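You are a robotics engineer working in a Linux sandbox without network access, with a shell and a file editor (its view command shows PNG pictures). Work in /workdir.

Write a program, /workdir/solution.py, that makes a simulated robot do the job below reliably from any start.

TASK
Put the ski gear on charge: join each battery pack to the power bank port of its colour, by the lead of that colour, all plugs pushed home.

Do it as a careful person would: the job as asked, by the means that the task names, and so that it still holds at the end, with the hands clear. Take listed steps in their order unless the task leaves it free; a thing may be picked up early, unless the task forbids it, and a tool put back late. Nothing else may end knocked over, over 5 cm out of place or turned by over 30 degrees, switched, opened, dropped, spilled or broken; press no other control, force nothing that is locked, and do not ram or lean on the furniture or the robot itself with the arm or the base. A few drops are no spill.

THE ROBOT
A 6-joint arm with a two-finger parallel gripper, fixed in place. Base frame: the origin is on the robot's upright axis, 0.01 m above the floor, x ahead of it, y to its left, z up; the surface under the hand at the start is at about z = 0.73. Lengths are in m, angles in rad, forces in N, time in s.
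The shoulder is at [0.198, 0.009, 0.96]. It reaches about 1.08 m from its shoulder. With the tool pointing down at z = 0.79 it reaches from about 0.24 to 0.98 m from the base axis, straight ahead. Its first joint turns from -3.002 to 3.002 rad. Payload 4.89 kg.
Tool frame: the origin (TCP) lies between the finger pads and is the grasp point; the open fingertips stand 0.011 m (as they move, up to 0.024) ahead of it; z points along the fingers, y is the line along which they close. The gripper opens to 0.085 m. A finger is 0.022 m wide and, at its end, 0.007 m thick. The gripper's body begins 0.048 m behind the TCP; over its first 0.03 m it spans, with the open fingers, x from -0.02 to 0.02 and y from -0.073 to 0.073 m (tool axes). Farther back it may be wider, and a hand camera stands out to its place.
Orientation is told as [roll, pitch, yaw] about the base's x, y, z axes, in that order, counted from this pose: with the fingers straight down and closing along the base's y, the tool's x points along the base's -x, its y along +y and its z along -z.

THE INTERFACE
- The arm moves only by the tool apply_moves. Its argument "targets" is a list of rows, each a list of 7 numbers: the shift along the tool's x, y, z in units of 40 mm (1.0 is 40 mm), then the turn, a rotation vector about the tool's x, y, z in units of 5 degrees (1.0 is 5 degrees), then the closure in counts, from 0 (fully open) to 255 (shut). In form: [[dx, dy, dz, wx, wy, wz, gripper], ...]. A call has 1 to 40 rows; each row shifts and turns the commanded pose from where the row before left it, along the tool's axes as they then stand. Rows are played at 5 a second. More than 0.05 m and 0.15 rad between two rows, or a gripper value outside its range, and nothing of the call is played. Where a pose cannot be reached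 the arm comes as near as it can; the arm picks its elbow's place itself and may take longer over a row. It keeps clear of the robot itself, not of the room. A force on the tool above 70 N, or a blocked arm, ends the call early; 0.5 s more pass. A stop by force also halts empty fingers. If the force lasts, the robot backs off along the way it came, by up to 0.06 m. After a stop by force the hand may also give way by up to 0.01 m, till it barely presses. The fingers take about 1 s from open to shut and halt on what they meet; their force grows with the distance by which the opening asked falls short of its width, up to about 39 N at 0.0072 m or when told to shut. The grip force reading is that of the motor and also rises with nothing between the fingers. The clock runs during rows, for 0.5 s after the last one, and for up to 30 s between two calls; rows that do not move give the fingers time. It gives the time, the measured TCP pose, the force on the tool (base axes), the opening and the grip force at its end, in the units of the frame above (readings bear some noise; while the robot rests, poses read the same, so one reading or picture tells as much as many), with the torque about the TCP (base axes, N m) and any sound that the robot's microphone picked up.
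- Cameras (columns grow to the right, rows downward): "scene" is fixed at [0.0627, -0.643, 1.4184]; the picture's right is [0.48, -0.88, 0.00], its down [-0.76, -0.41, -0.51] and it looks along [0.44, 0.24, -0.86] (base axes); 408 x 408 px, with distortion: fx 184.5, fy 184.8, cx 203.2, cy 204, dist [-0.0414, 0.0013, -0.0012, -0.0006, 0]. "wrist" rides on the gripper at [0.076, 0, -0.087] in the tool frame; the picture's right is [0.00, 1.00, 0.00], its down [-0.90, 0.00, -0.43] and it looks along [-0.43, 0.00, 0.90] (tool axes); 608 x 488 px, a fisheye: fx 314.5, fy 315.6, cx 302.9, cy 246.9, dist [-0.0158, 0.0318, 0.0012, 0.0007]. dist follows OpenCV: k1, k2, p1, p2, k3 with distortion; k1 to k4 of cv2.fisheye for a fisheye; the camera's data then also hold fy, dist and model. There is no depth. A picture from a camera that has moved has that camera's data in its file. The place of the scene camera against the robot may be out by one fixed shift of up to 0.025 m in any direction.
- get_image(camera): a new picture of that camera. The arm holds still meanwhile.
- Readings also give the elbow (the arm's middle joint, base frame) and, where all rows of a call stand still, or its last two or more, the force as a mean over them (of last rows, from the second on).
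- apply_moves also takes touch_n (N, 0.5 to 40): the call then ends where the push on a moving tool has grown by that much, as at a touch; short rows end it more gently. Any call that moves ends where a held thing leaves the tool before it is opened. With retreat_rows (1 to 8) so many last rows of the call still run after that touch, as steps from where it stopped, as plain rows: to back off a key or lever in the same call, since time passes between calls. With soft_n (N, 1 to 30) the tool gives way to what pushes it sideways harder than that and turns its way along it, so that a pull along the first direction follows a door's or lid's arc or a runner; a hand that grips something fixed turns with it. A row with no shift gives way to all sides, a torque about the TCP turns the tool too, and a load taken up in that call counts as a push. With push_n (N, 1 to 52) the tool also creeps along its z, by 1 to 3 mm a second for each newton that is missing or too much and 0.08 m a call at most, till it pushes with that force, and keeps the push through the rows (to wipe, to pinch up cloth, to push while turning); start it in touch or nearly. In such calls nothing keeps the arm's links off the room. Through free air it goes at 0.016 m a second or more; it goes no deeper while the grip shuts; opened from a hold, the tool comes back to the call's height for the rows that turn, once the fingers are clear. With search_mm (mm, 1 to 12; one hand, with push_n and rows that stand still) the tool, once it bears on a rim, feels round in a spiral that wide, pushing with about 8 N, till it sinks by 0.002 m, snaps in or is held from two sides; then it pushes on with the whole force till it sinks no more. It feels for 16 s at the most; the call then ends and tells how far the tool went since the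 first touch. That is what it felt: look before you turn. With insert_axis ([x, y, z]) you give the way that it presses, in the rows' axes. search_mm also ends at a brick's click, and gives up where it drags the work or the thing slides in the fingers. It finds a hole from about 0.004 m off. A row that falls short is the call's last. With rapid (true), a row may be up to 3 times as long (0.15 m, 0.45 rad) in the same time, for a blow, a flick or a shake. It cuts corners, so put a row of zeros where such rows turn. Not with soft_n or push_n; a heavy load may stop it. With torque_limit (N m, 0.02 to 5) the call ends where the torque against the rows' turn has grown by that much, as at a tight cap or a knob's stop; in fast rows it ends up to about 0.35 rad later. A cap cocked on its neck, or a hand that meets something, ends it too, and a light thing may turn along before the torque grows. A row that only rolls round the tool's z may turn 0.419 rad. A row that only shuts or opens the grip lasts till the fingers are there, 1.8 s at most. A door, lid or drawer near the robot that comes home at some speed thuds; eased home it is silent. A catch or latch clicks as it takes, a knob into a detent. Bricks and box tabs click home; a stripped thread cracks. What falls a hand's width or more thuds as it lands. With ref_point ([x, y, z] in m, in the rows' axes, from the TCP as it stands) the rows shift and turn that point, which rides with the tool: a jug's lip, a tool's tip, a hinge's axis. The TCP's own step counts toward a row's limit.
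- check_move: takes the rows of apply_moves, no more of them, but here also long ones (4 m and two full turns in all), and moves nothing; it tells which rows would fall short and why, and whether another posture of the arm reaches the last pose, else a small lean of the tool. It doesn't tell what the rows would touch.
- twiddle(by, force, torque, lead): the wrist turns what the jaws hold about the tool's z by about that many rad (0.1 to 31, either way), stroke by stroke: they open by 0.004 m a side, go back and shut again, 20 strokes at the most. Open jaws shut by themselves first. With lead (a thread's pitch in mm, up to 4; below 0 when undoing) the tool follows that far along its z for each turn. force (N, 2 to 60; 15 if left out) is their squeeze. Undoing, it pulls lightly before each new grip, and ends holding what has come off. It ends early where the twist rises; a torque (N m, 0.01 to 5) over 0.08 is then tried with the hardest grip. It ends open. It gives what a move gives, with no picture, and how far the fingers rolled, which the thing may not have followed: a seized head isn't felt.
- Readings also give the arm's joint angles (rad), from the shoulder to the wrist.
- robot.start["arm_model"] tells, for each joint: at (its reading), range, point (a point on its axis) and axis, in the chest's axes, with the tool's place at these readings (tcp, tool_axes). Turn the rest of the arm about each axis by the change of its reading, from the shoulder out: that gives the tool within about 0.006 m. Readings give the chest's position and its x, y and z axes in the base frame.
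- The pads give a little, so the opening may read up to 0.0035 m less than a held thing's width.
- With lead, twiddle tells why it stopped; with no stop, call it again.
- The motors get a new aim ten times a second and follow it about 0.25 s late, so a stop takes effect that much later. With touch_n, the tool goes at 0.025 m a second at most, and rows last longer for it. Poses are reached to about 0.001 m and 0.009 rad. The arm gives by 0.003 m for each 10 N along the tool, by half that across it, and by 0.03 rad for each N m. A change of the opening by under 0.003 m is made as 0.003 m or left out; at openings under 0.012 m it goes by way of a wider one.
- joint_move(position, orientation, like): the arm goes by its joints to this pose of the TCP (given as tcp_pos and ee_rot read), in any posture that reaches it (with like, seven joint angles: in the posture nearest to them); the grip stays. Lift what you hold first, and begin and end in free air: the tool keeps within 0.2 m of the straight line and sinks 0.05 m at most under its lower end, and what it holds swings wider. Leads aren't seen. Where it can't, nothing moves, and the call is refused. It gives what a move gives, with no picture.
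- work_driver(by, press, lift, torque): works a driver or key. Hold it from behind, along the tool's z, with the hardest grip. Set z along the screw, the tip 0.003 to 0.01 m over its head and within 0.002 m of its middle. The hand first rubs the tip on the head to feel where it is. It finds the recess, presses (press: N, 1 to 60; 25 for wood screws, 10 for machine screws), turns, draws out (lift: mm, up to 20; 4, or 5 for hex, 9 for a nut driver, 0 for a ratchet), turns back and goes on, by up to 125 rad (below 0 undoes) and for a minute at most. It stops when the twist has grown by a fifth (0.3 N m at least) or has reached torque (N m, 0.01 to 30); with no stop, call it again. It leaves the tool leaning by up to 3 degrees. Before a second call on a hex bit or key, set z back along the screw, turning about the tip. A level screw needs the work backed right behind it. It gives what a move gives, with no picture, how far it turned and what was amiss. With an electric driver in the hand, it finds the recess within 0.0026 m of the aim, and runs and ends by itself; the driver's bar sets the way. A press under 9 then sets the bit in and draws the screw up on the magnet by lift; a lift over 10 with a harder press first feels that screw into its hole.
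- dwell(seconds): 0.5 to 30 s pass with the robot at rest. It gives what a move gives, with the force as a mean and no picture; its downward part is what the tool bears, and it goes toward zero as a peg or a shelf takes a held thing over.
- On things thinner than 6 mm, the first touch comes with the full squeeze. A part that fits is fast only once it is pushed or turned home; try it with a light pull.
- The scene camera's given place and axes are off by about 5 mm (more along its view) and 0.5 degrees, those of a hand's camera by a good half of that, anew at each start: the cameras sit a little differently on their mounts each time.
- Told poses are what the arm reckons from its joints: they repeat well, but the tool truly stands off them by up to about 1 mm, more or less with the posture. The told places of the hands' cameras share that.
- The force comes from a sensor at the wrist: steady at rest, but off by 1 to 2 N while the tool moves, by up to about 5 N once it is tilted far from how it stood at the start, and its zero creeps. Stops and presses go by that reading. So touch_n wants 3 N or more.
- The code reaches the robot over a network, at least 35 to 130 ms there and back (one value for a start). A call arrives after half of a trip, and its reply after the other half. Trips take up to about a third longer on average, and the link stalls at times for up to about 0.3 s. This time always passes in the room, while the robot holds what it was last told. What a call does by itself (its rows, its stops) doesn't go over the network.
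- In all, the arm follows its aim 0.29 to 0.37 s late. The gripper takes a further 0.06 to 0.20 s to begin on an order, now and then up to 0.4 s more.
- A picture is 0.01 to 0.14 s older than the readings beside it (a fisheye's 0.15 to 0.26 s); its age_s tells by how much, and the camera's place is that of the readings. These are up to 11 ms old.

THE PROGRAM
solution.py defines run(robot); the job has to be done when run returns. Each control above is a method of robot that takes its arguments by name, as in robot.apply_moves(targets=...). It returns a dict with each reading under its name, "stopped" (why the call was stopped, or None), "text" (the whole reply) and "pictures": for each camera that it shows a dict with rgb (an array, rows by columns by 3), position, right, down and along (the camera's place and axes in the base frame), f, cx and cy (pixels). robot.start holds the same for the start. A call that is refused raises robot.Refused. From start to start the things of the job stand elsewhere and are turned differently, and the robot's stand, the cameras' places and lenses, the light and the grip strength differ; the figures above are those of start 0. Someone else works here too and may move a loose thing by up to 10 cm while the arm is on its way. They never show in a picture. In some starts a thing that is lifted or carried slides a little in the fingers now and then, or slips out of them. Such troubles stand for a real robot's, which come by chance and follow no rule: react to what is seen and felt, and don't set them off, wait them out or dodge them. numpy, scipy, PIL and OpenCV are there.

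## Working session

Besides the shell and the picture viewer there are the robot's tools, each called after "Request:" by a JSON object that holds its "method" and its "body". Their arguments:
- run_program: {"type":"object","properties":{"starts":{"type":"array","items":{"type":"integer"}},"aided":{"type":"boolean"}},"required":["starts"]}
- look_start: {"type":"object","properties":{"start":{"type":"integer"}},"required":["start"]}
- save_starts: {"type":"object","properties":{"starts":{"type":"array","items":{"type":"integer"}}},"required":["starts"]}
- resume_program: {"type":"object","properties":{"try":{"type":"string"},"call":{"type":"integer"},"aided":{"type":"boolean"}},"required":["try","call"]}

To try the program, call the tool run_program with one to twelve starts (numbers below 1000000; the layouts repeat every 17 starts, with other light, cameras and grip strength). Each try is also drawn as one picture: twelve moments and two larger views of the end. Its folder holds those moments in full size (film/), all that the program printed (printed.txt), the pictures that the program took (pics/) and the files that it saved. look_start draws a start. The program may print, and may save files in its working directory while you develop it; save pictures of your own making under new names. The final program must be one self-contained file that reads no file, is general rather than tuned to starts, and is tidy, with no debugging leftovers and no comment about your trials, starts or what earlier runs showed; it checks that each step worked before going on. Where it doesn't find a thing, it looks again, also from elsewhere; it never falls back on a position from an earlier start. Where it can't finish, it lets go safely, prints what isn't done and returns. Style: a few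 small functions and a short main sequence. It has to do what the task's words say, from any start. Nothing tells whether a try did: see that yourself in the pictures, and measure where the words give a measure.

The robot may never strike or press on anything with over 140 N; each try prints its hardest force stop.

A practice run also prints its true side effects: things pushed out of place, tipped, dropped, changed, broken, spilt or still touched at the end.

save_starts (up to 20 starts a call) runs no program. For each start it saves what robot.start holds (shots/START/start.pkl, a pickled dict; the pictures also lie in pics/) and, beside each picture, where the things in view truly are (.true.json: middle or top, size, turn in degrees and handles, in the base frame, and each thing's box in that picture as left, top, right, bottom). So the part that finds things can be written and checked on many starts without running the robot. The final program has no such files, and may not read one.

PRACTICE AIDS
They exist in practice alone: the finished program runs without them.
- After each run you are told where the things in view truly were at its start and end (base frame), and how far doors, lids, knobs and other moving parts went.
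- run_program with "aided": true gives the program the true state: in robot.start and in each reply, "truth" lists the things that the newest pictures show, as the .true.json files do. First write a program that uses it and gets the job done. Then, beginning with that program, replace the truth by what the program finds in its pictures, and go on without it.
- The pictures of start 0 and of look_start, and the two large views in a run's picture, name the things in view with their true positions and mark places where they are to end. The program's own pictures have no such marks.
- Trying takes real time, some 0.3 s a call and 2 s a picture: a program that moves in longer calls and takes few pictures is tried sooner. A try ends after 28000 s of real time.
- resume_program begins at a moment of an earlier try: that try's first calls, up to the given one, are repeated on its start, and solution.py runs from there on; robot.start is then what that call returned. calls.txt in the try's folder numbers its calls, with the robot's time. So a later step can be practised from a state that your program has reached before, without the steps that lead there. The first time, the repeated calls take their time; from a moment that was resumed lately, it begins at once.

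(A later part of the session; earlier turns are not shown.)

View /workdir/dev/m_scene0.png

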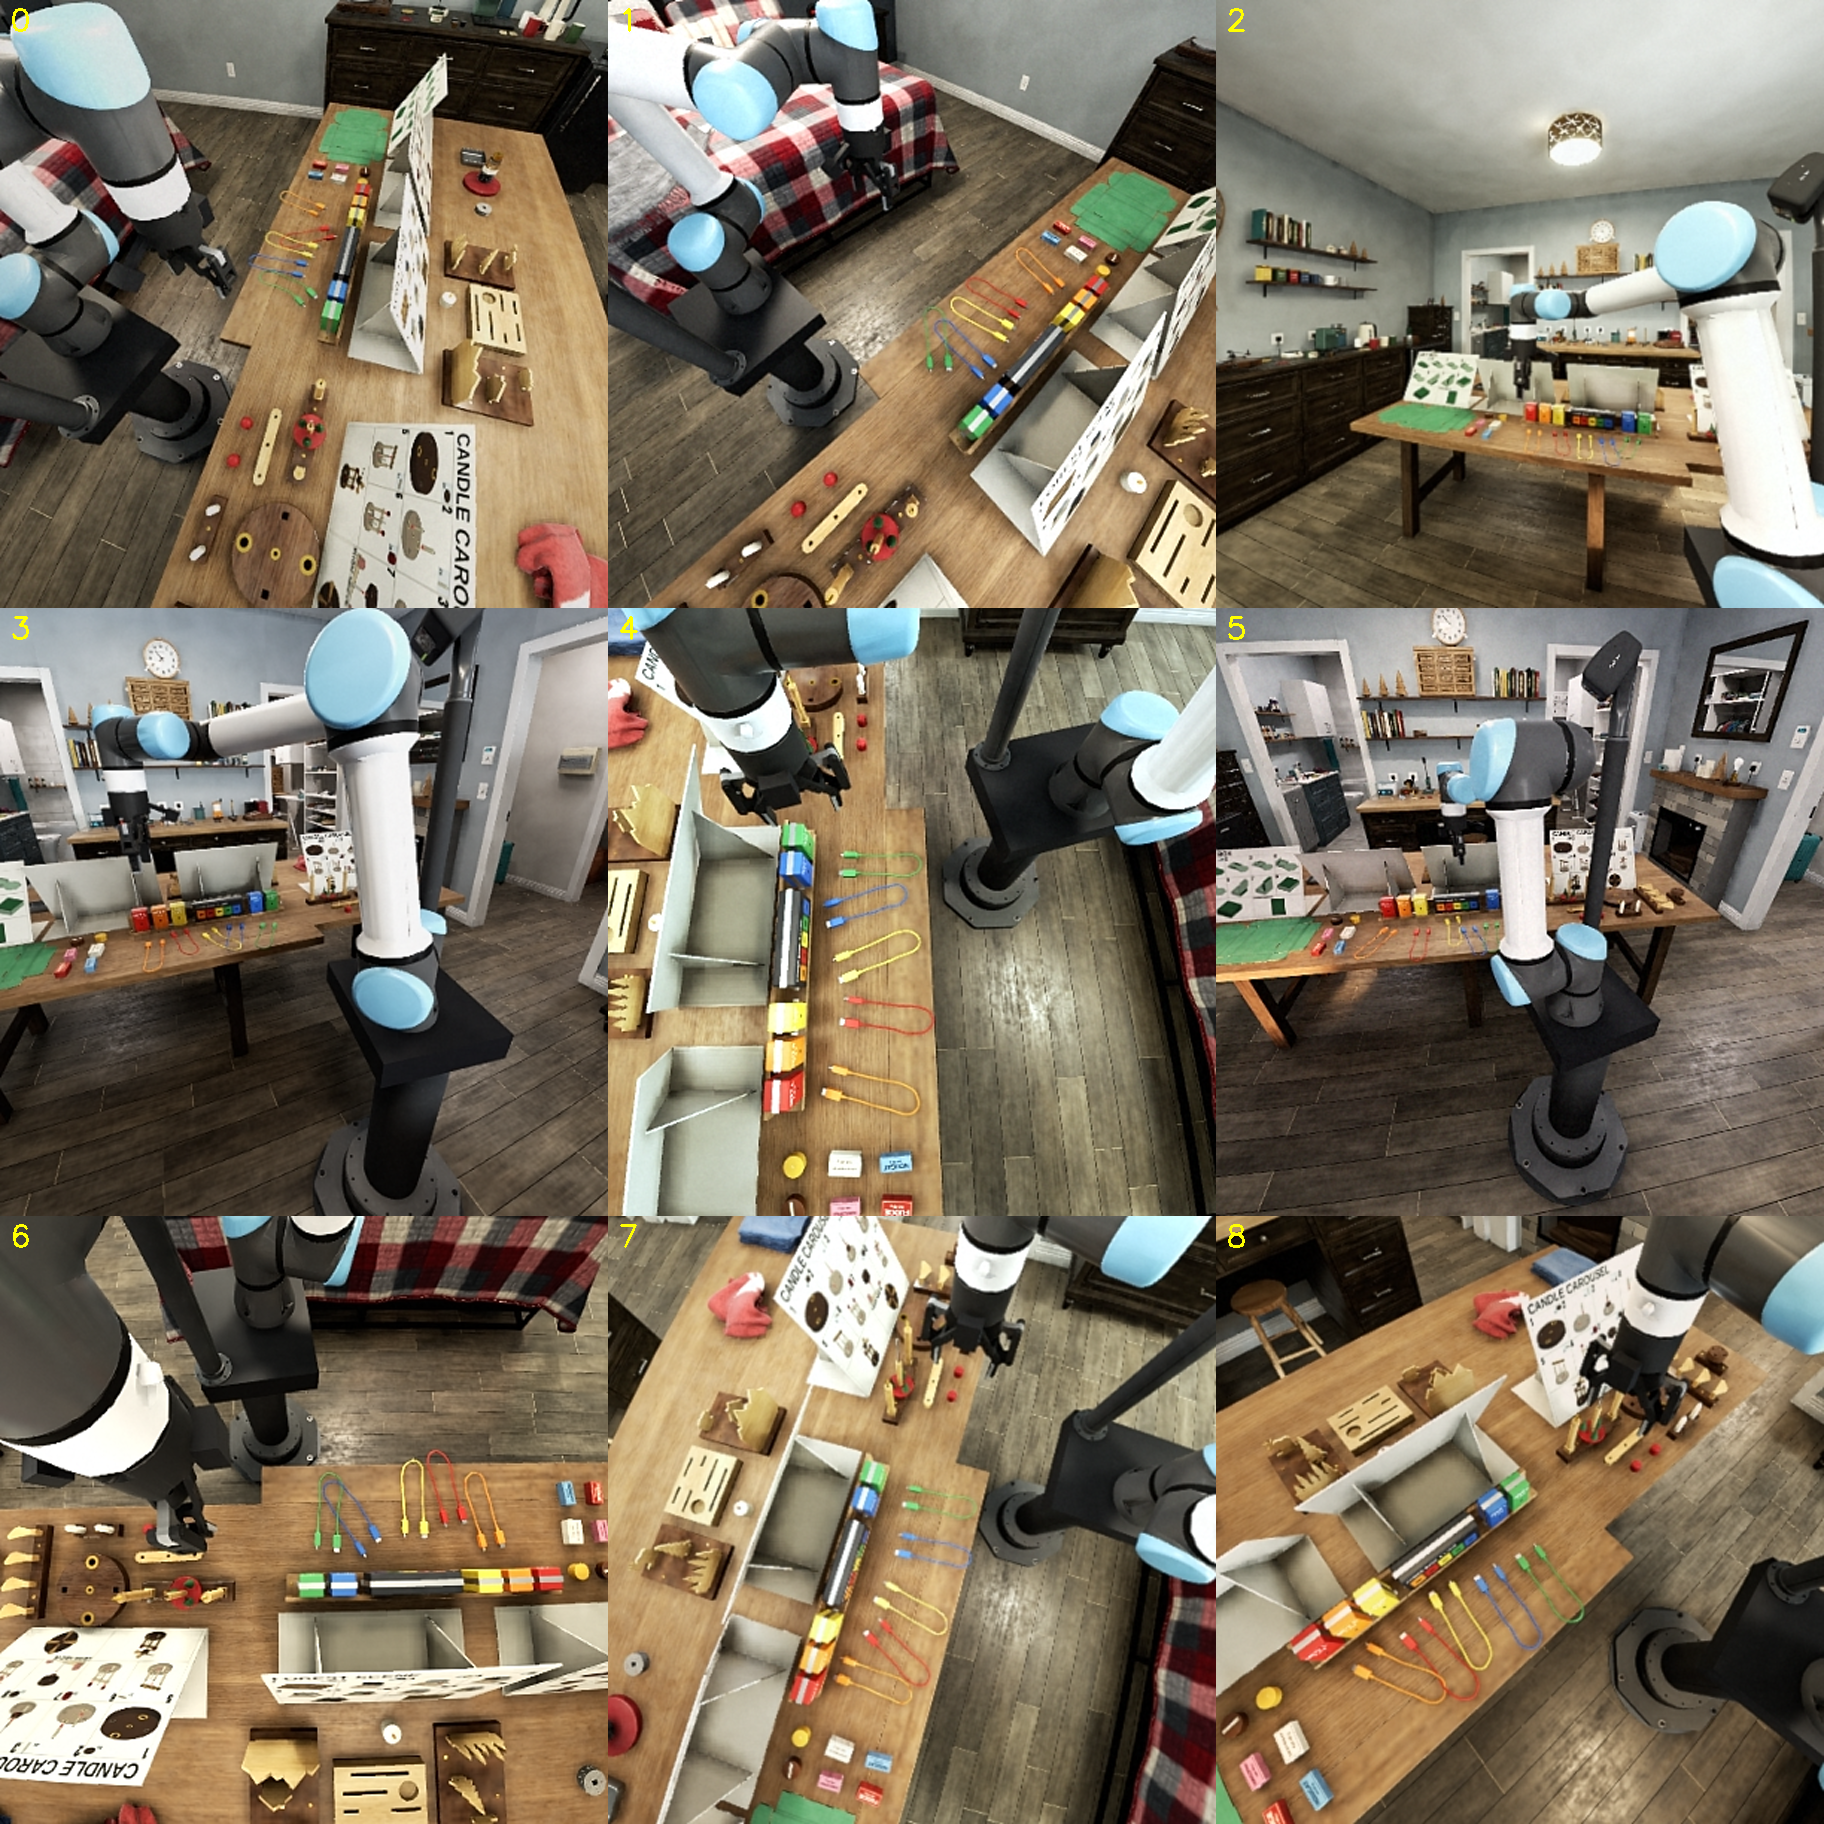

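View /workdir/dev/m_wrist0.png

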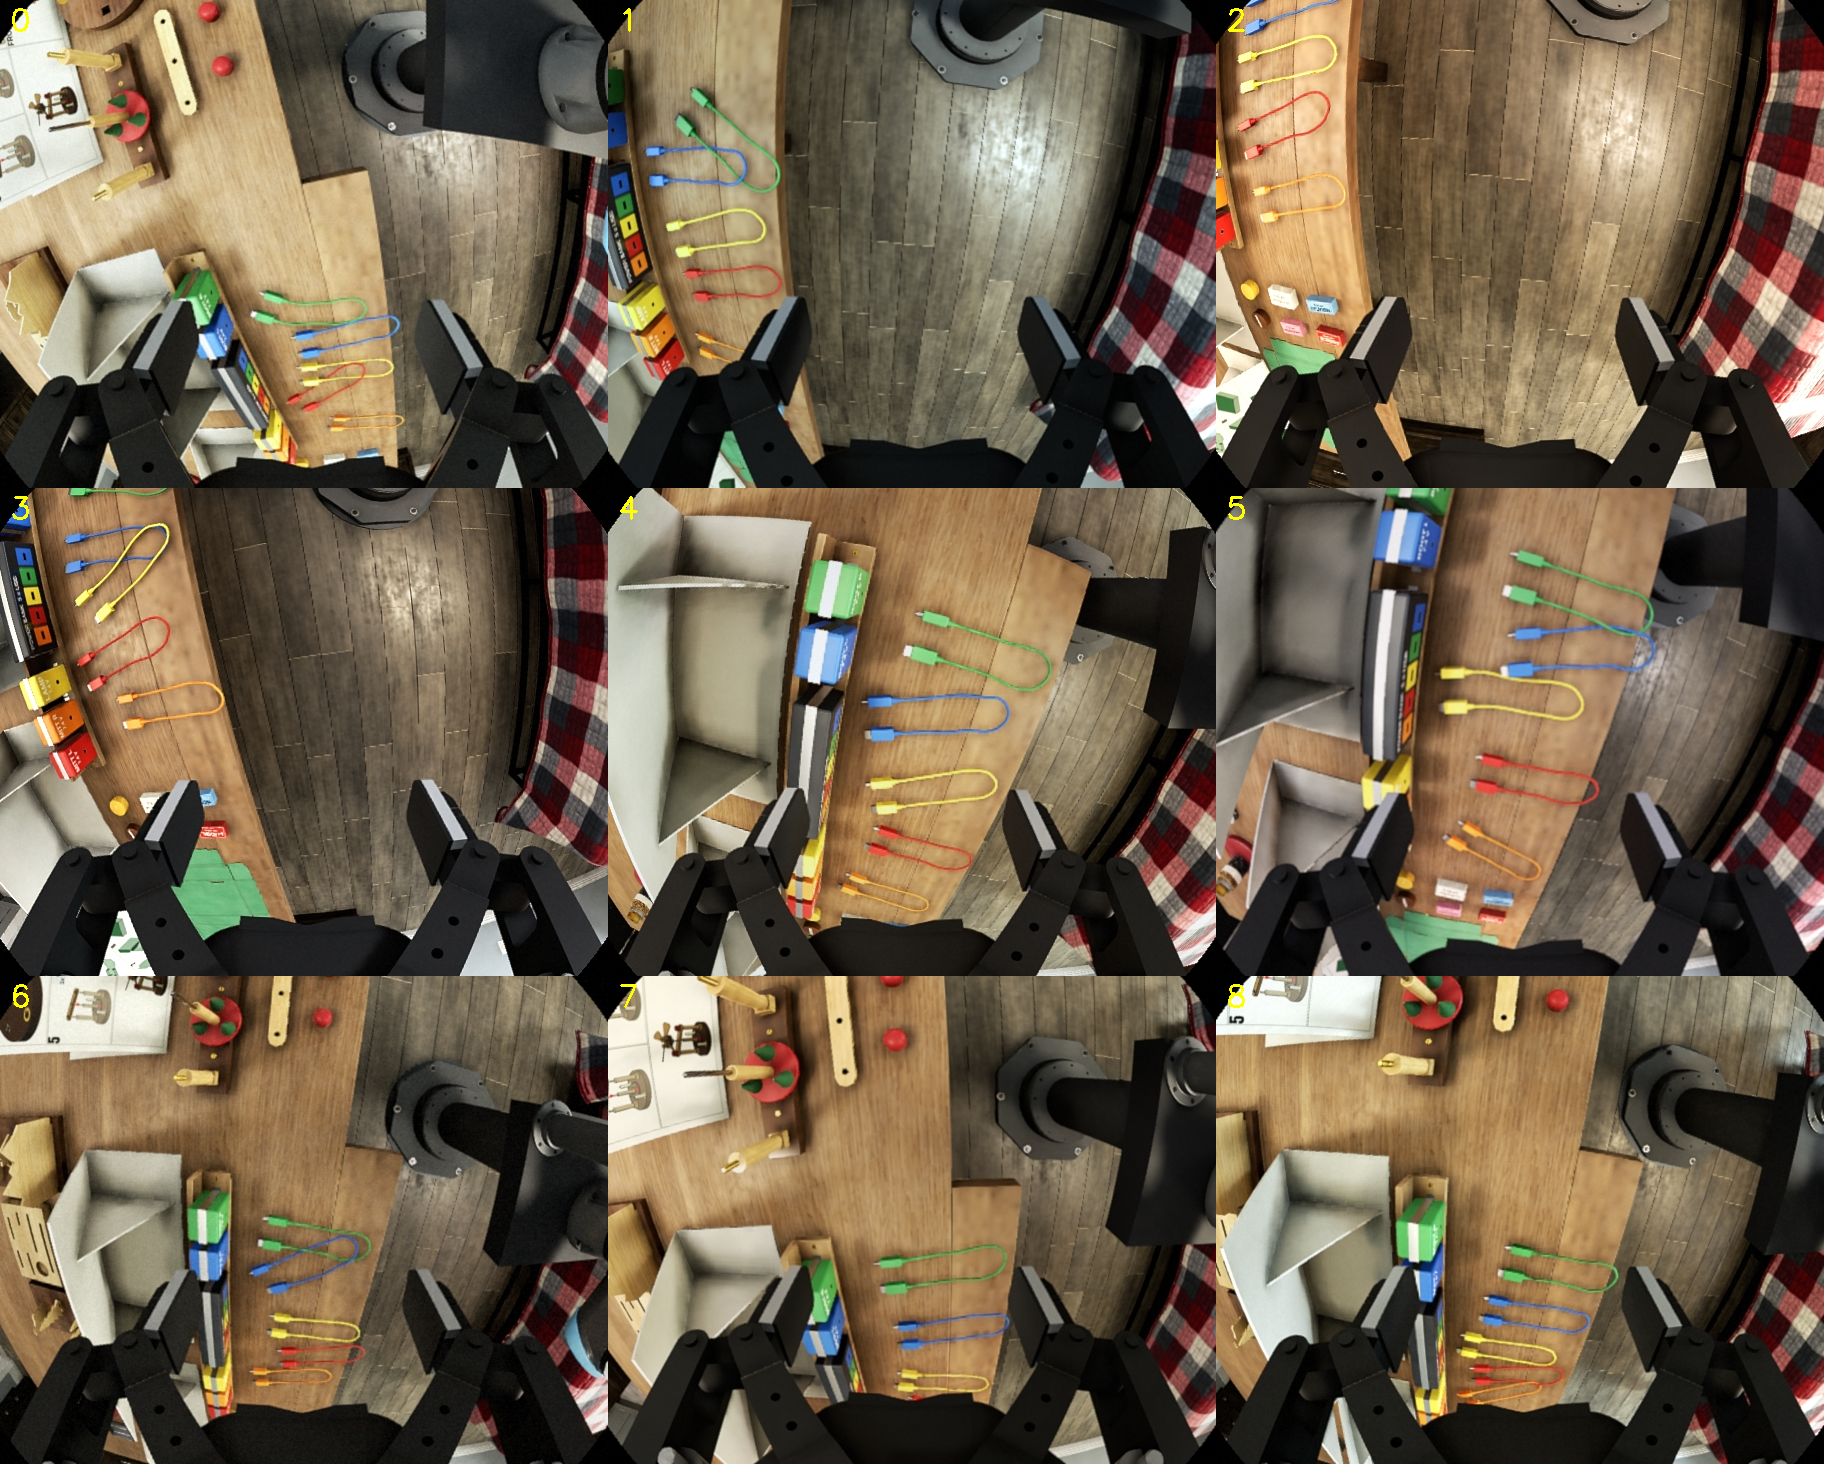

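View /workdir/dev/m_scene1.png

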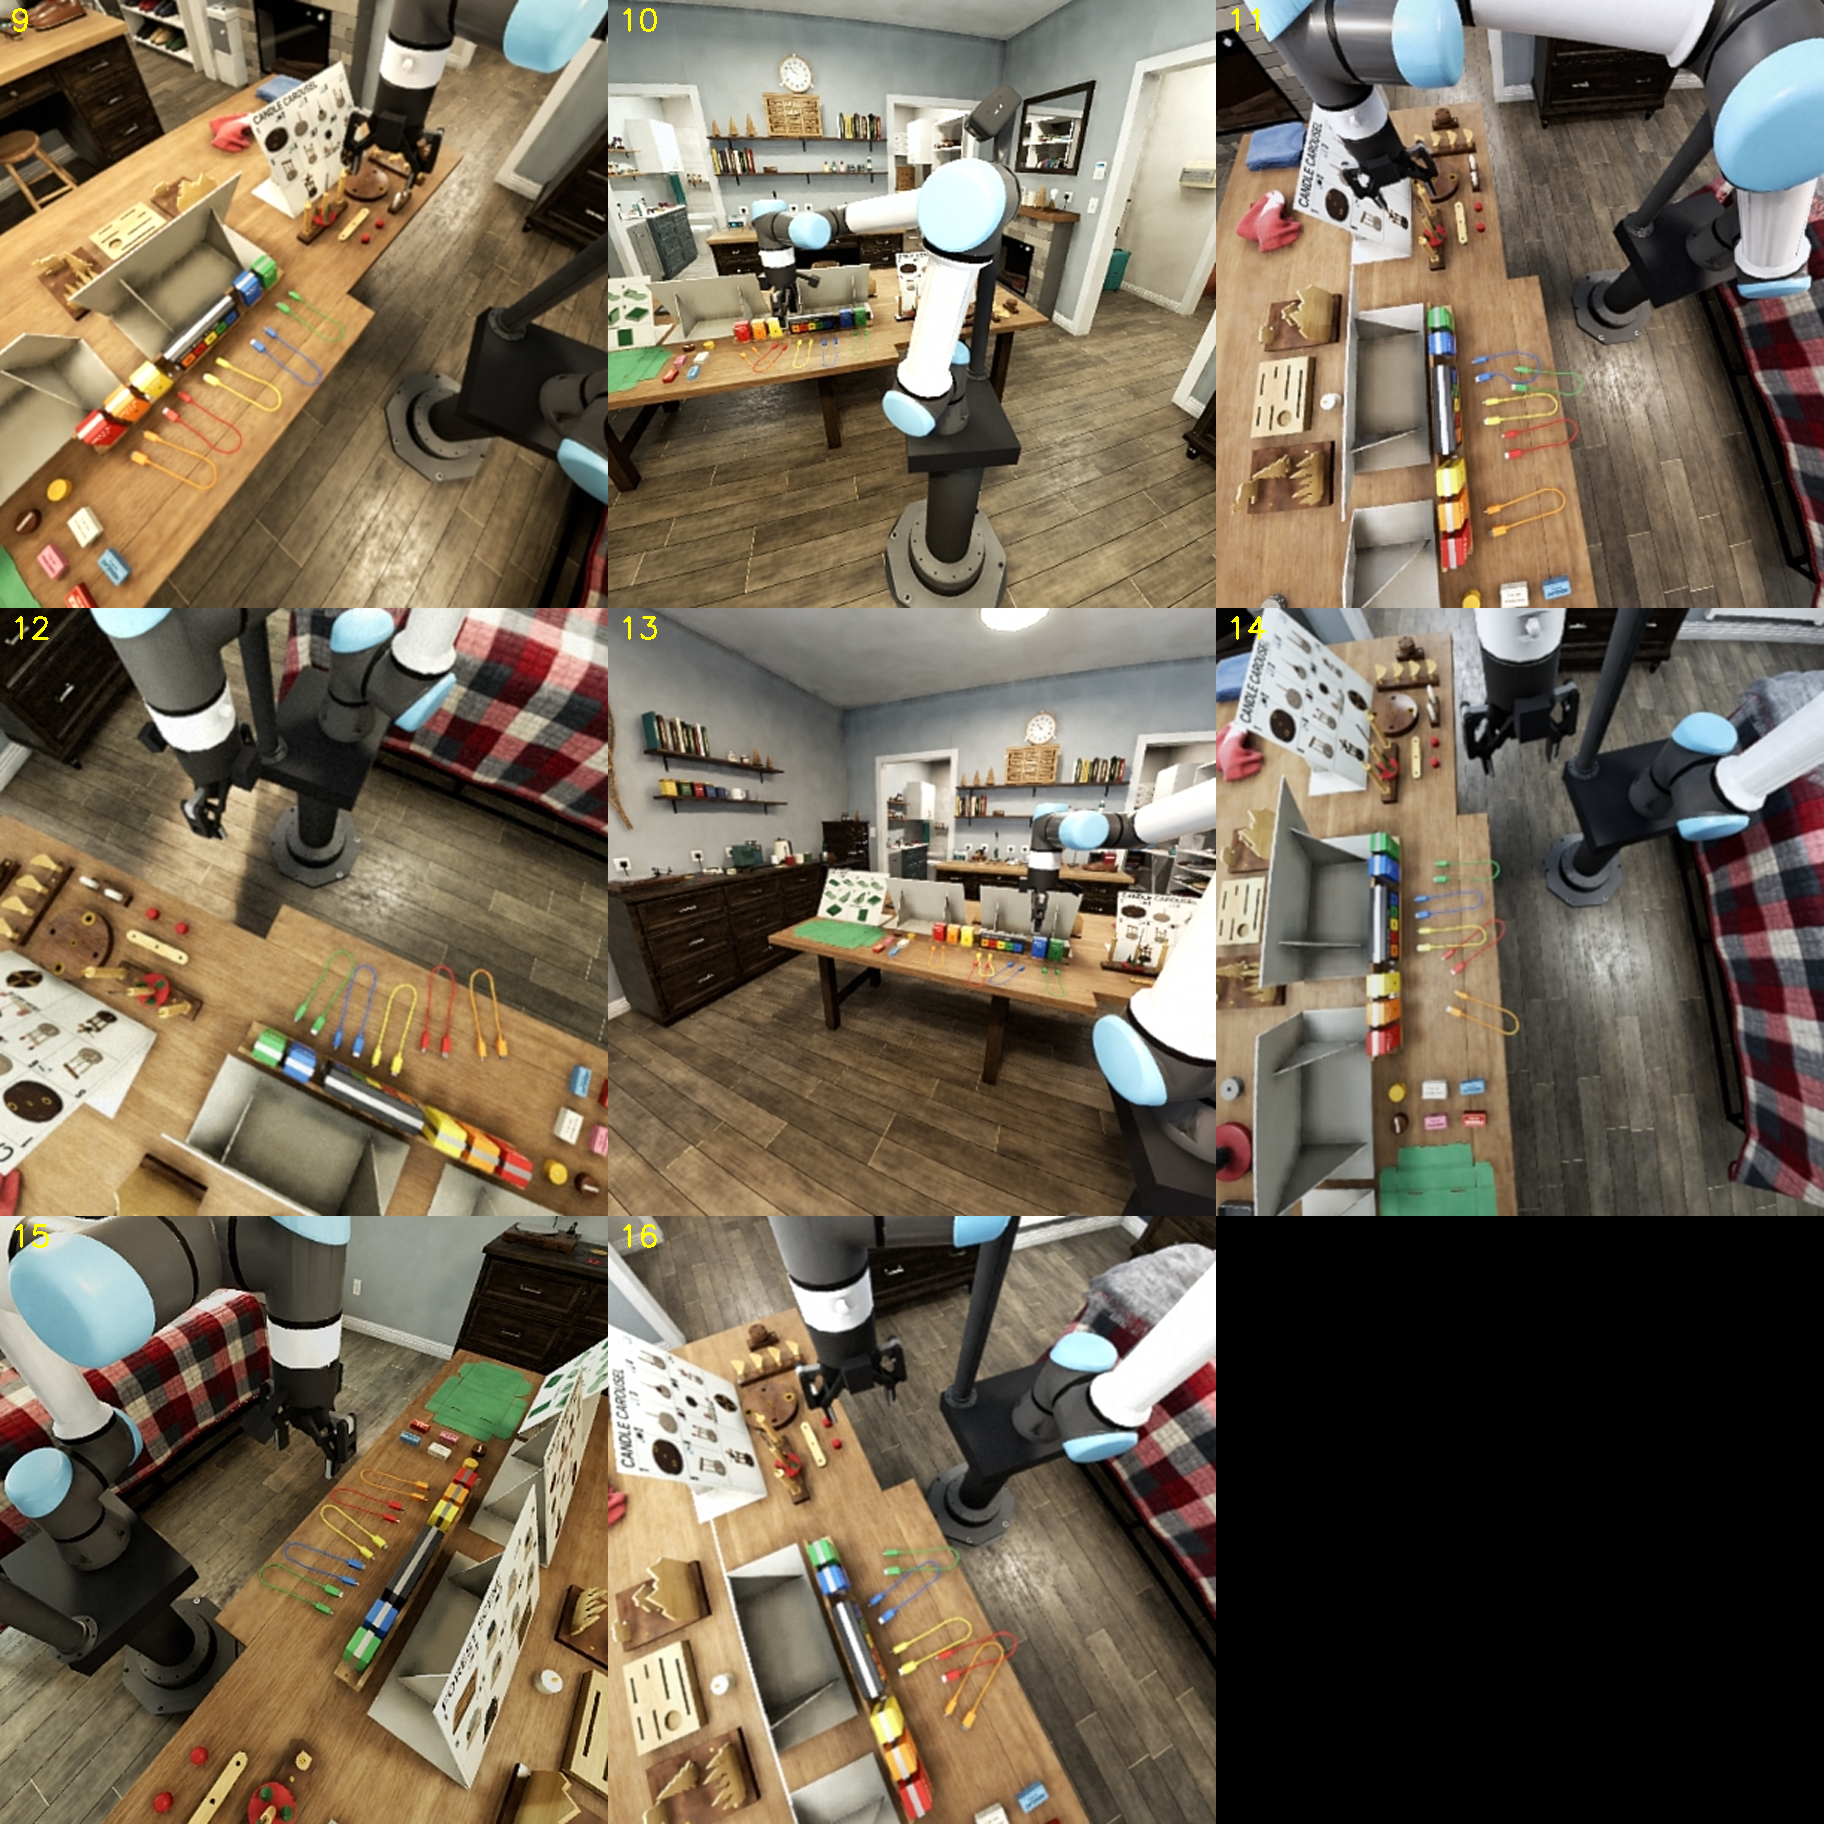

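```bash
cd /workdir; cat > dev/tr.py <<'E'
import json, numpy as np
names=set()
for i in range(17):
    T={}
    for c in ('scene','wrist'):
        for t in json.load(open(f'shots/{i}/pics/000_{c}.true.json'))['things']:
            T[t['name']]=t
    names|=set(T)
    s=f'{i}: '
    for col in 'green blue yellow red orange'.split():
        for k in ('round','flat'):
            t=T.get(f'{col} {k} plug')
            if t: s+=f"{col[0]}{k[0]}({t['centre'][0]:.2f},{t['centre'][1]:.2f},{t['yaw']:.0f}{'' if t['tilt']>87 else ' t%d'%t['tilt']}) "
    print(s, [T[n]['foot_top_z'][0] for n in T if 'plug' in n][:1])
    for n in T:
        if 'plug' not in n and 'lead' not in n: print('    ',T[n])
print(names)
E
python3 dev/tr.py
```

```text
0: gr(0.43,-0.43,158) gf(0.48,-0.45,158) br(0.52,-0.38,-166) bf(0.56,-0.37,-166) yr(0.60,-0.37,-175) yf(0.65,-0.36,-171) rr(0.71,-0.40,-137) rf(0.74,-0.36,-141) or(0.79,-0.29,174) of(0.83,-0.30,174)  [0.73]
     {'name': 'carousel post', 'centre': [0.218, -0.6, 0.81], 'size': [0.02, 0.02, 0.149], 'yaw': -167.0, 'tilt': 0, 'foot_top_z': [0.735, 0.884], 'box': [92, 162, 155, 202]}
1: gr(0.27,-0.51,135) gf(0.30,-0.55,134) br(0.33,-0.62,174) bf(0.38,-0.62,174) yr(0.45,-0.61,-173) yf(0.50,-0.60,-173) rr(0.54,-0.60,-176) rf(0.58,-0.59,-176) or(0.68,-0.63,160) of(0.72,-0.64,160)  [0.746]
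2: gr(0.16,-0.72,159) gf(0.20,-0.74,161) br(0.26,-0.70,-177) bf(0.31,-0.70,-177) yr(0.35,-0.72,179) yf(0.40,-0.73,179) rr(0.45,-0.74,-172) rf(0.50,-0.74,-172) or(0.56,-0.74,-175) of(0.61,-0.73,-175)  [0.747]
3: gr(0.26,-0.60,165) gf(0.30,-0.61,165) br(0.38,-0.62,176) bf(0.42,-0.62,180) yr(0.48,-0.61,-153) yf(0.51,-0.57,-149) rr(0.58,-0.62,-160) rf(0.62,-0.61,-160) or(0.65,-0.55,-173) of(0.70,-0.55,-173)  [0.73]
4: gr(0.05,-0.56,164) gf(0.10,-0.57,164) br(0.15,-0.62,-178) bf(0.20,-0.62,-178) yr(0.28,-0.63,-173) yf(0.32,-0.62,-173) rr(0.37,-0.62,157) rf(0.41,-0.64,157) or(0.50,-0.68,151) of(0.54,-0.71,151)  [0.741]
     {'name': 'forest scene leaflet', 'centre': [0.107, -0.849, 0.874], 'size': [0.42, 0.193, 0.265], 'yaw': -14.0, 'tilt': 0, 'foot_top_z': [0.741, 1.007], 'box': [-53, -110, 234, 451]}
5: gr(0.11,-0.51,162) gf(0.16,-0.52,163) br(0.20,-0.52,-175) bf(0.25,-0.53,-175) yr(0.25,-0.61,-180) yf(0.29,-0.61,-180) rr(0.38,-0.56,166) rf(0.42,-0.57,166) or(0.51,-0.60,140) of(0.54,-0.64,140)  [0.736]
     {'name': 'forest scene leaflet', 'centre': [0.123, -0.813, 0.869], 'size': [0.42, 0.193, 0.265], 'yaw': -13.0, 'tilt': 0, 'foot_top_z': [0.736, 1.001], 'box': [-59, -117, 210, 408]}
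6: gr(0.10,-0.60,168) gf(0.15,-0.61,170) br(0.20,-0.64,-155) bf(0.24,-0.60,-162) yr(0.31,-0.60,169) yf(0.36,-0.61,169) rr(0.41,-0.59,-179) rf(0.46,-0.59,-179) or(0.49,-0.66,-179) of(0.53,-0.66,-179)  [0.731]
     {'name': 'carousel post', 'centre': [-0.127, -0.689, 0.811], 'size': [0.02, 0.02, 0.149], 'yaw': 173.0, 'tilt': 0, 'foot_top_z': [0.736, 0.885], 'box': [172, 89, 219, 113]}
7: gr(0.21,-0.55,-172) gf(0.26,-0.54,-172) br(0.34,-0.53,-173) bf(0.38,-0.52,-173) yr(0.47,-0.52,170) yf(0.51,-0.53,170) rr(0.56,-0.50,151) rf(0.60,-0.53,152) or(0.67,-0.56,-180) of(0.71,-0.56,-180)  [0.742]
     {'name': 'carousel post', 'centre': [0.032, -0.677, 0.821], 'size': [0.02, 0.02, 0.149], 'yaw': -177.0, 'tilt': 0, 'foot_top_z': [0.747, 0.896], 'box': [113, 154, 183, 198]}
8: gr(0.18,-0.61,166) gf(0.22,-0.62,166) br(0.27,-0.65,166) bf(0.32,-0.66,166) yr(0.36,-0.69,164) yf(0.41,-0.71,164) rr(0.46,-0.69,180) rf(0.50,-0.69,180) or(0.56,-0.73,-163) of(0.60,-0.72,-162)  [0.734]
     {'name': 'carousel post', 'centre': [-0.08, -0.724, 0.813], 'size': [0.02, 0.02, 0.149], 'yaw': 172.0, 'tilt': 0, 'foot_top_z': [0.739, 0.888], 'box': [159, 72, 220, 106]}
9: gr(0.05,-0.68,169) gf(0.09,-0.69,169) br(0.17,-0.69,169) bf(0.22,-0.70,169) yr(0.29,-0.76,-179) yf(0.34,-0.76,-179) rr(0.40,-0.79,176) rf(0.44,-0.79,176) or(0.50,-0.81,-174) of(0.54,-0.80,-174)  [0.748]
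     {'name': 'carousel post', 'centre': [-0.153, -0.743, 0.828], 'size': [0.02, 0.02, 0.149], 'yaw': 167.0, 'tilt': 0, 'foot_top_z': [0.753, 0.902], 'box': [114, 81, 179, 115]}
10: gr(0.30,-0.56,-179) gf(0.34,-0.56,-179) br(0.43,-0.49,-172) bf(0.47,-0.49,-172) yr(0.53,-0.50,-175) yf(0.58,-0.49,-175) rr(0.63,-0.46,171) rf(0.67,-0.47,165) or(0.75,-0.45,-135)  [0.734]
11: gr(0.19,-0.65,154) gf(0.23,-0.67,154) br(0.13,-0.75,175) bf(0.17,-0.75,175) yr(0.24,-0.75,167) yf(0.28,-0.76,167) rr(0.33,-0.73,172) rf(0.37,-0.73,172) or(0.47,-0.82,176) of(0.51,-0.82,176)  [0.744]
     {'name': 'carousel post', 'centre': [-0.199, -0.782, 0.823], 'size': [0.02, 0.02, 0.149], 'yaw': 168.0, 'tilt': 0, 'foot_top_z': [0.749, 0.898], 'box': [261, 148, 292, 190]}
12: gr(0.24,-0.72,170) gf(0.28,-0.73,170) br(0.33,-0.74,-174) bf(0.38,-0.74,-174) yr(0.42,-0.74,-177) yf(0.47,-0.74,-177) rr(0.51,-0.67,-170) rf(0.55,-0.66,-170) or(0.63,-0.64,-155) of(0.67,-0.62,-155)  [0.745]
     {'name': 'finial nut', 'centre': [-0.09, -0.661, 0.757], 'size': [0.026, 0.026, 0.024], 'yaw': -2.0, 'tilt': 0, 'foot_top_z': [0.745, 0.769], 'box': [131, 76, 161, 103]}
13: gr(0.22,-0.60,-177) gf(0.27,-0.60,-177) br(0.35,-0.58,154) bf(0.39,-0.60,154) yr(0.48,-0.64,-178) yf(0.52,-0.64,-178) rr(0.48,-0.57,178) rf(0.52,-0.57,178)  [0.734]
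14: gr(0.07,-0.65,166) gf(0.12,-0.66,166) br(0.16,-0.72,173) bf(0.20,-0.73,173) yr(0.25,-0.74,169) yf(0.29,-0.74,169) rr(0.33,-0.69,-157) rf(0.37,-0.67,-158) or(0.44,-0.68,143) of(0.48,-0.70,143)  [0.745]
15: gr(0.28,-0.48,-167) gf(0.33,-0.47,-167) br(0.37,-0.49,-164) bf(0.41,-0.47,-164) yr(0.46,-0.48,173) yf(0.50,-0.48,173) rr(0.58,-0.47,-166) rf(0.62,-0.46,-166) or(0.69,-0.49,-165) of(0.73,-0.48,-165)  [0.742]
16: gr(0.25,-0.50,162) gf(0.29,-0.51,164) br(0.34,-0.57,-164) bf(0.38,-0.56,-164) yr(0.46,-0.56,-176) yf(0.50,-0.55,-176) rr(0.51,-0.47,177) rf(0.56,-0.47,178) or(0.61,-0.50,-144) of(0.65,-0.47,-144)  [0.731]
     {'name': 'carousel post', 'centre': [0.008, -0.677, 0.811], 'size': [0.02, 0.02, 0.149], 'yaw': -176.0, 'tilt': 0, 'foot_top_z': [0.736, 0.885], 'box': [86, 117, 157, 147]}
{'carousel post', 'orange round plug', 'yellow flat plug', 'red charging lead', 'yellow charging lead', 'green flat plug', 'red round plug', 'blue charging lead', 'yellow round plug', 'forest scene leaflet', 'green charging lead', 'blue round plug', 'orange flat plug', 'blue flat plug', 'red flat plug', 'orange charging lead', 'finial nut', 'green round plug'}
```

```bash
cd /workdir; cat > dev/base.py <<'E'
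import pickle
import numpy as np, cv2
from scipy.spatial.transform import Rotation as Rot
R0=np.diag([-1.,1,-1])
def rot_of(r): return Rot.from_euler('xyz',r['ee_rot']).as_matrix()@R0
def tool_rot(yaw,lean):
    # yaw: heading of the rack's long axis; the tool leans so that z points toward the rack
    return Rot.from_euler('z',yaw).as_matrix()@Rot.from_euler('x',-lean).as_matrix()@Rot.from_euler('z',-np.pi/2).as_matrix()@R0
class Arm:
    def __init__(s,robot):
        s.robot=robot; s.last=robot.start; s.grip=0; s.n=0
    @property
    def p(s): return np.array(s.last['tcp_pos'])
    @property
    def R(s): return rot_of(s.last)
    def rows(s,p,R,step=0.04,turn=0.12,p0=None,Ra=None):
        p0=s.p if p0 is None else p0; Ra=s.R if Ra is None else Ra
        w=Rot.from_matrix(Ra.T@R).as_rotvec()
        n=max(1,int(np.ceil(max(np.linalg.norm(p-p0)/step,np.linalg.norm(w)/turn))))
        out=[]
        for i in range(n):
            Ri=Ra@Rot.from_rotvec(w*i/n).as_matrix()
            out.append([*(Ri.T@(p-p0)/n/0.04),*(np.degrees(w/n)/5),s.grip])
        return [[float(v) for v in r] for r in out]
    def go(s,p,R=None,step=0.04,**kw):
        R=s.R if R is None else R
        rows=s.rows(np.array(p,float),R,step)
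        s.last=s.robot.apply_moves(targets=rows,**kw)
        print('go',np.round(p,4),'err mm',np.round((s.p-p)*1000,1),'rot',np.round(Rot.from_matrix(s.R@R.T).as_rotvec(),4),s.last['stopped'],s.last['contact_force'],s.last['gripper_width'],s.last['time'],list(s.last['pictures']))
        return s.last
    def pic(s,cam='wrist'):
        r=s.robot.get_image(camera=cam); s.n+=1
        pickle.dump((r,{k:v for k,v in s.last.items() if k!='pictures'}),open(f'v{s.n:03d}.pkl','wb'))
        return r['pictures'][cam]
E
cat dev/base.py > solution.py; cat >> solution.py <<'E'
def run(robot):
    a=Arm(robot)
    yaw=np.radians(-14); Z=Rot.from_euler('z',yaw).as_matrix()
    o=np.array([0.22,-0.73,0.741])
    a.go(o+Z@[0,0.25,0.25],tool_rot(yaw,0.2)); print(a.last['text']); a.pic(); a.pic('scene')
    r=robot.get_image(camera='wrist'); print(r.keys(), r['text'])
    a.go(o+Z@[0,0.2,0.15],tool_rot(yaw,0.4)); a.pic()
    for x in (-0.22,-0.11,0,0.11,0.22):
        a.go(o+Z@[x,0.09,0.07],tool_rot(yaw,0.7)); a.pic()
    a.pic('scene')
    for x in (0.22,0.11,0,-0.11,-0.22):
        a.go(o+Z@[x,0.08,0.06],tool_rot(yaw,0.35)); a.pic()
    for g in (50,100,150,200,230,255):
        a.grip=g
        a.last=robot.apply_moves(targets=[[0,0,0,0,0,0,g]]); print(g,a.last['gripper_width'],a.last['tcp_pos'],a.last['time'])
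        if g in (150,200,255): a.pic()
E
```

```text
(no output)
```

Request:
{"method": "run_program", "body": {"starts": [4], "aided": true}}

```text
start 4: the program ran to its end; ended at 29 s after 36 calls; force stops 0; side effects: none; picture: runs/003_start4/film.png
truly, at the start (base frame, m): red charging lead middle [0.433, -0.541, 0.744]; red flat plug middle [0.415, -0.641, 0.747], turned 157.0 degrees; red round plug middle [0.373, -0.623, 0.747], turned 157.0 degrees; orange charging lead middle [0.565, -0.609, 0.744]; orange flat plug middle [0.536, -0.707, 0.747], turned 151.0 degrees; orange round plug middle [0.496, -0.684, 0.747], turned 151.0 degrees; yellow charging lead middle [0.287, -0.527, 0.744]; yellow flat plug middle [0.322, -0.622, 0.747], turned -173.0 degrees; yellow round plug middle [0.277, -0.628, 0.747], turned -173.0 degrees; blue charging lead middle [0.173, -0.525, 0.744]; blue flat plug middle [0.199, -0.623, 0.747], turned -178.0 degrees; blue round plug middle [0.153, -0.625, 0.747], turned -178.0 degrees; green charging lead middle [0.1, -0.47, 0.744]; green flat plug middle [0.095, -0.571, 0.747], turned 164.0 degrees; green round plug middle [0.051, -0.558, 0.747], turned 164.0 degrees; forest scene leaflet middle [0.107, -0.849, 0.874], turned -14.0 degrees
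truly, at the end (base frame, m): red charging lead middle [0.433, -0.541, 0.744]; red flat plug middle [0.415, -0.641, 0.747], turned 157.0 degrees; red round plug middle [0.373, -0.623, 0.747], turned 157.0 degrees; orange charging lead middle [0.565, -0.609, 0.744]; orange flat plug middle [0.536, -0.707, 0.747], turned 151.0 degrees; orange round plug middle [0.496, -0.684, 0.747], turned 151.0 degrees; yellow charging lead middle [0.287, -0.527, 0.744]; yellow flat plug middle [0.322, -0.622, 0.747], turned -173.0 degrees; yellow round plug middle [0.277, -0.628, 0.747], turned -173.0 degrees; blue charging lead middle [0.173, -0.525, 0.744]; blue flat plug middle [0.199, -0.623, 0.747], turned -178.0 degrees; blue round plug middle [0.153, -0.625, 0.747], turned -178.0 degrees; green charging lead middle [0.1, -0.47, 0.744]; green flat plug middle [0.095, -0.571, 0.747], turned 164.0 degrees; green round plug middle [0.051, -0.558, 0.747], turned 164.0 degrees; carousel post middle [-0.181, -0.626, 0.821], turned 166.0 degrees
go [ 0.2805 -0.4874  0.991 ] err mm [-0.4 -0.1  0. ] rot [-0.0007  0.0012  0.0039] None [-0.7, -0.5, 0.2] 0.0852 4.0 []
time: 4.0
tcp_pos: [0.2801, -0.4875, 0.991]
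ee_rot: [-0.001, -0.201, -1.811]
contact_force: [-0.7, -0.5, 0.2]
torque: [0.09, -0.11, 0.0]
gripper_width: 0.0852
grasp_force: 0.1
joint angles: [-1.358, 0.07, 0.0, 1.958, 2.21, 1.66, 0.445]
elbow: [0.0732, -0.028, 1.384]
joints allow a turn about the tool's z of: [2.618, -3.491]
chest position: [-0.0001, 0.0, 0.9599]
chest axes: [[1.0, 0.0, 0.0], [0.0, 1.0, 0.0], [0.0, 0.0, 1.0]]
dict_keys(['stopped', 'text', 'taken', 'truth', 'pictures']) taken
go [ 0.2684 -0.5359  0.891 ] err mm [0.  1.1 0.3] rot [ 0.0054 -0.0032 -0.0011] None [-1.0, -0.2, 0.2] 0.0852 5.6 []
go [ 0.0283 -0.5895  0.811 ] err mm [-0.2 -0.4  0.3] rot [ 0.0016 -0.002   0.0014] None [-2.1, -0.6, 0.1] 0.0852 7.8 []
go [ 0.135  -0.6161  0.811 ] err mm [ 0.2 -0.3  0.2] rot [-0.0061  0.0047 -0.0024] None [-3.5, -0.2, 0.1] 0.0852 9.3 []
go [ 0.2418 -0.6427  0.811 ] err mm [-0.1  0.4 -0.2] rot [ 0.0048  0.0027 -0.0031] None [-2.9, -0.7, 0.2] 0.0852 10.8 []
go [ 0.3485 -0.6693  0.811 ] err mm [ 0.5  0.4 -0.2] rot [-0.0054 -0.001   0.0031] None [-3.1, -0.9, 0.7] 0.0852 12.4 []
go [ 0.4552 -0.6959  0.811 ] err mm [-0.7 -0.   0.5] rot [-0.0014  0.0027 -0.0018] None [-2.6, -0.5, 0.5] 0.0852 13.9 []
go [ 0.4528 -0.7056  0.801 ] err mm [ 0.3  0.1 -0.3] rot [ 0.0001 -0.0039 -0.0025] None [-1.2, -0.5, 0.7] 0.0852 15.4 []
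go [ 0.3461 -0.679   0.801 ] err mm [ 0.  -0.8  0.6] rot [-0.0016 -0.0025  0.0062] None [-1.1, -1.1, 0.4] 0.0852 17.1 []
go [ 0.2394 -0.6524  0.801 ] err mm [0.1 0.3 0.3] rot [-0.001   0.0002  0.0001] None [-0.9, -0.7, 0.4] 0.0852 18.5 []
go [ 0.1326 -0.6258  0.801 ] err mm [-0.2  0.4  0.6] rot [-0.001   0.0002 -0.0019] None [-1.4, -0.9, 0.2] 0.0852 19.9 []
go [ 0.0259 -0.5992  0.801 ] err mm [0.1 0.1 0.4] rot [ 0.0082 -0.0001  0.0005] None [-0.7, -1.0, -0.4] 0.0852 21.4 []
50 0.0684 [0.0259, -0.5993, 0.8014] 22.6
100 0.0524 [0.0259, -0.5993, 0.8014] 24.0
150 0.0352 [0.0259, -0.5993, 0.8014] 25.2
200 0.0184 [0.0259, -0.5993, 0.8014] 26.6
230 0.0084 [0.0259, -0.5993, 0.8014] 28.1
255 0.0 [0.0259, -0.5993, 0.8014] 29.2
```

```bash
cd /workdir; ls runs/003_start4 runs/003_start4/*/; cat > dev/grid.py <<'E'
import sys, cv2, numpy as np
out,cols,scale=sys.argv[1],int(sys.argv[2]),float(sys.argv[3])
ims=[]
for f in sys.argv[4:]:
    im=cv2.imread(f)
    if ims: im=cv2.resize(im,ims[0].shape[1::-1],interpolation=cv2.INTER_CUBIC if scale>=1 else cv2.INTER_AREA)
    else: im=cv2.resize(im,None,fx=scale,fy=scale,interpolation=cv2.INTER_CUBIC if scale>=1 else cv2.INTER_AREA)
    cv2.putText(im,f.split('/')[-1][:14],(5,15),0,.5,(0,255,255),1); ims.append(im)
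while len(ims)%cols: ims.append(ims[0]*0)
cv2.imwrite(out,np.vstack([np.hstack(ims[j:j+cols]) for j in range(0,len(ims),cols)]))
E
python3 dev/grid.py dev/a.png 3 1 $(ls runs/003_start4/pics/*wrist.png | sed -n '2p;4,9p;12p;17p')
```

```text
runs/003_start4:
calls.txt
film
film.png
pics
printed.txt
solution.py
v001.pkl
v002.pkl
v003.pkl
v004.pkl
v005.pkl
v006.pkl
v007.pkl
v008.pkl
v009.pkl
v010.pkl
v011.pkl
v012.pkl
v013.pkl
v014.pkl
v015.pkl
v016.pkl
v017.pkl

runs/003_start4/film/:
00_0s.png
01_4s.png
02_4s.png
03_9s.png
04_9s.png
05_14s.png
06_14s.png
07_20s.png
08_20s.png
09_25s.png
10_25s.png
11_29s.png

runs/003_start4/pics/:
000_scene.json
000_scene.png
000_wrist.json
000_wrist.png
002_wrist.json
002_wrist.png
003_scene.json
003_scene.png
004_wrist.json
004_wrist.png
006_wrist.json
006_wrist.png
008_wrist.json
008_wrist.png
011_wrist.json
011_wrist.png
013_wrist.json
013_wrist.png
015_wrist.json
015_wrist.png
017_wrist.json
017_wrist.png
018_scene.json
018_scene.png
020_wrist.json
020_wrist.png
022_wrist.json
022_wrist.png
024_wrist.json
024_wrist.png
027_wrist.json
027_wrist.png
029_wrist.json
029_wrist.png
034_wrist.json
034_wrist.png
036_wrist.json
036_wrist.png
039_wrist.json
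039_wrist.png
```

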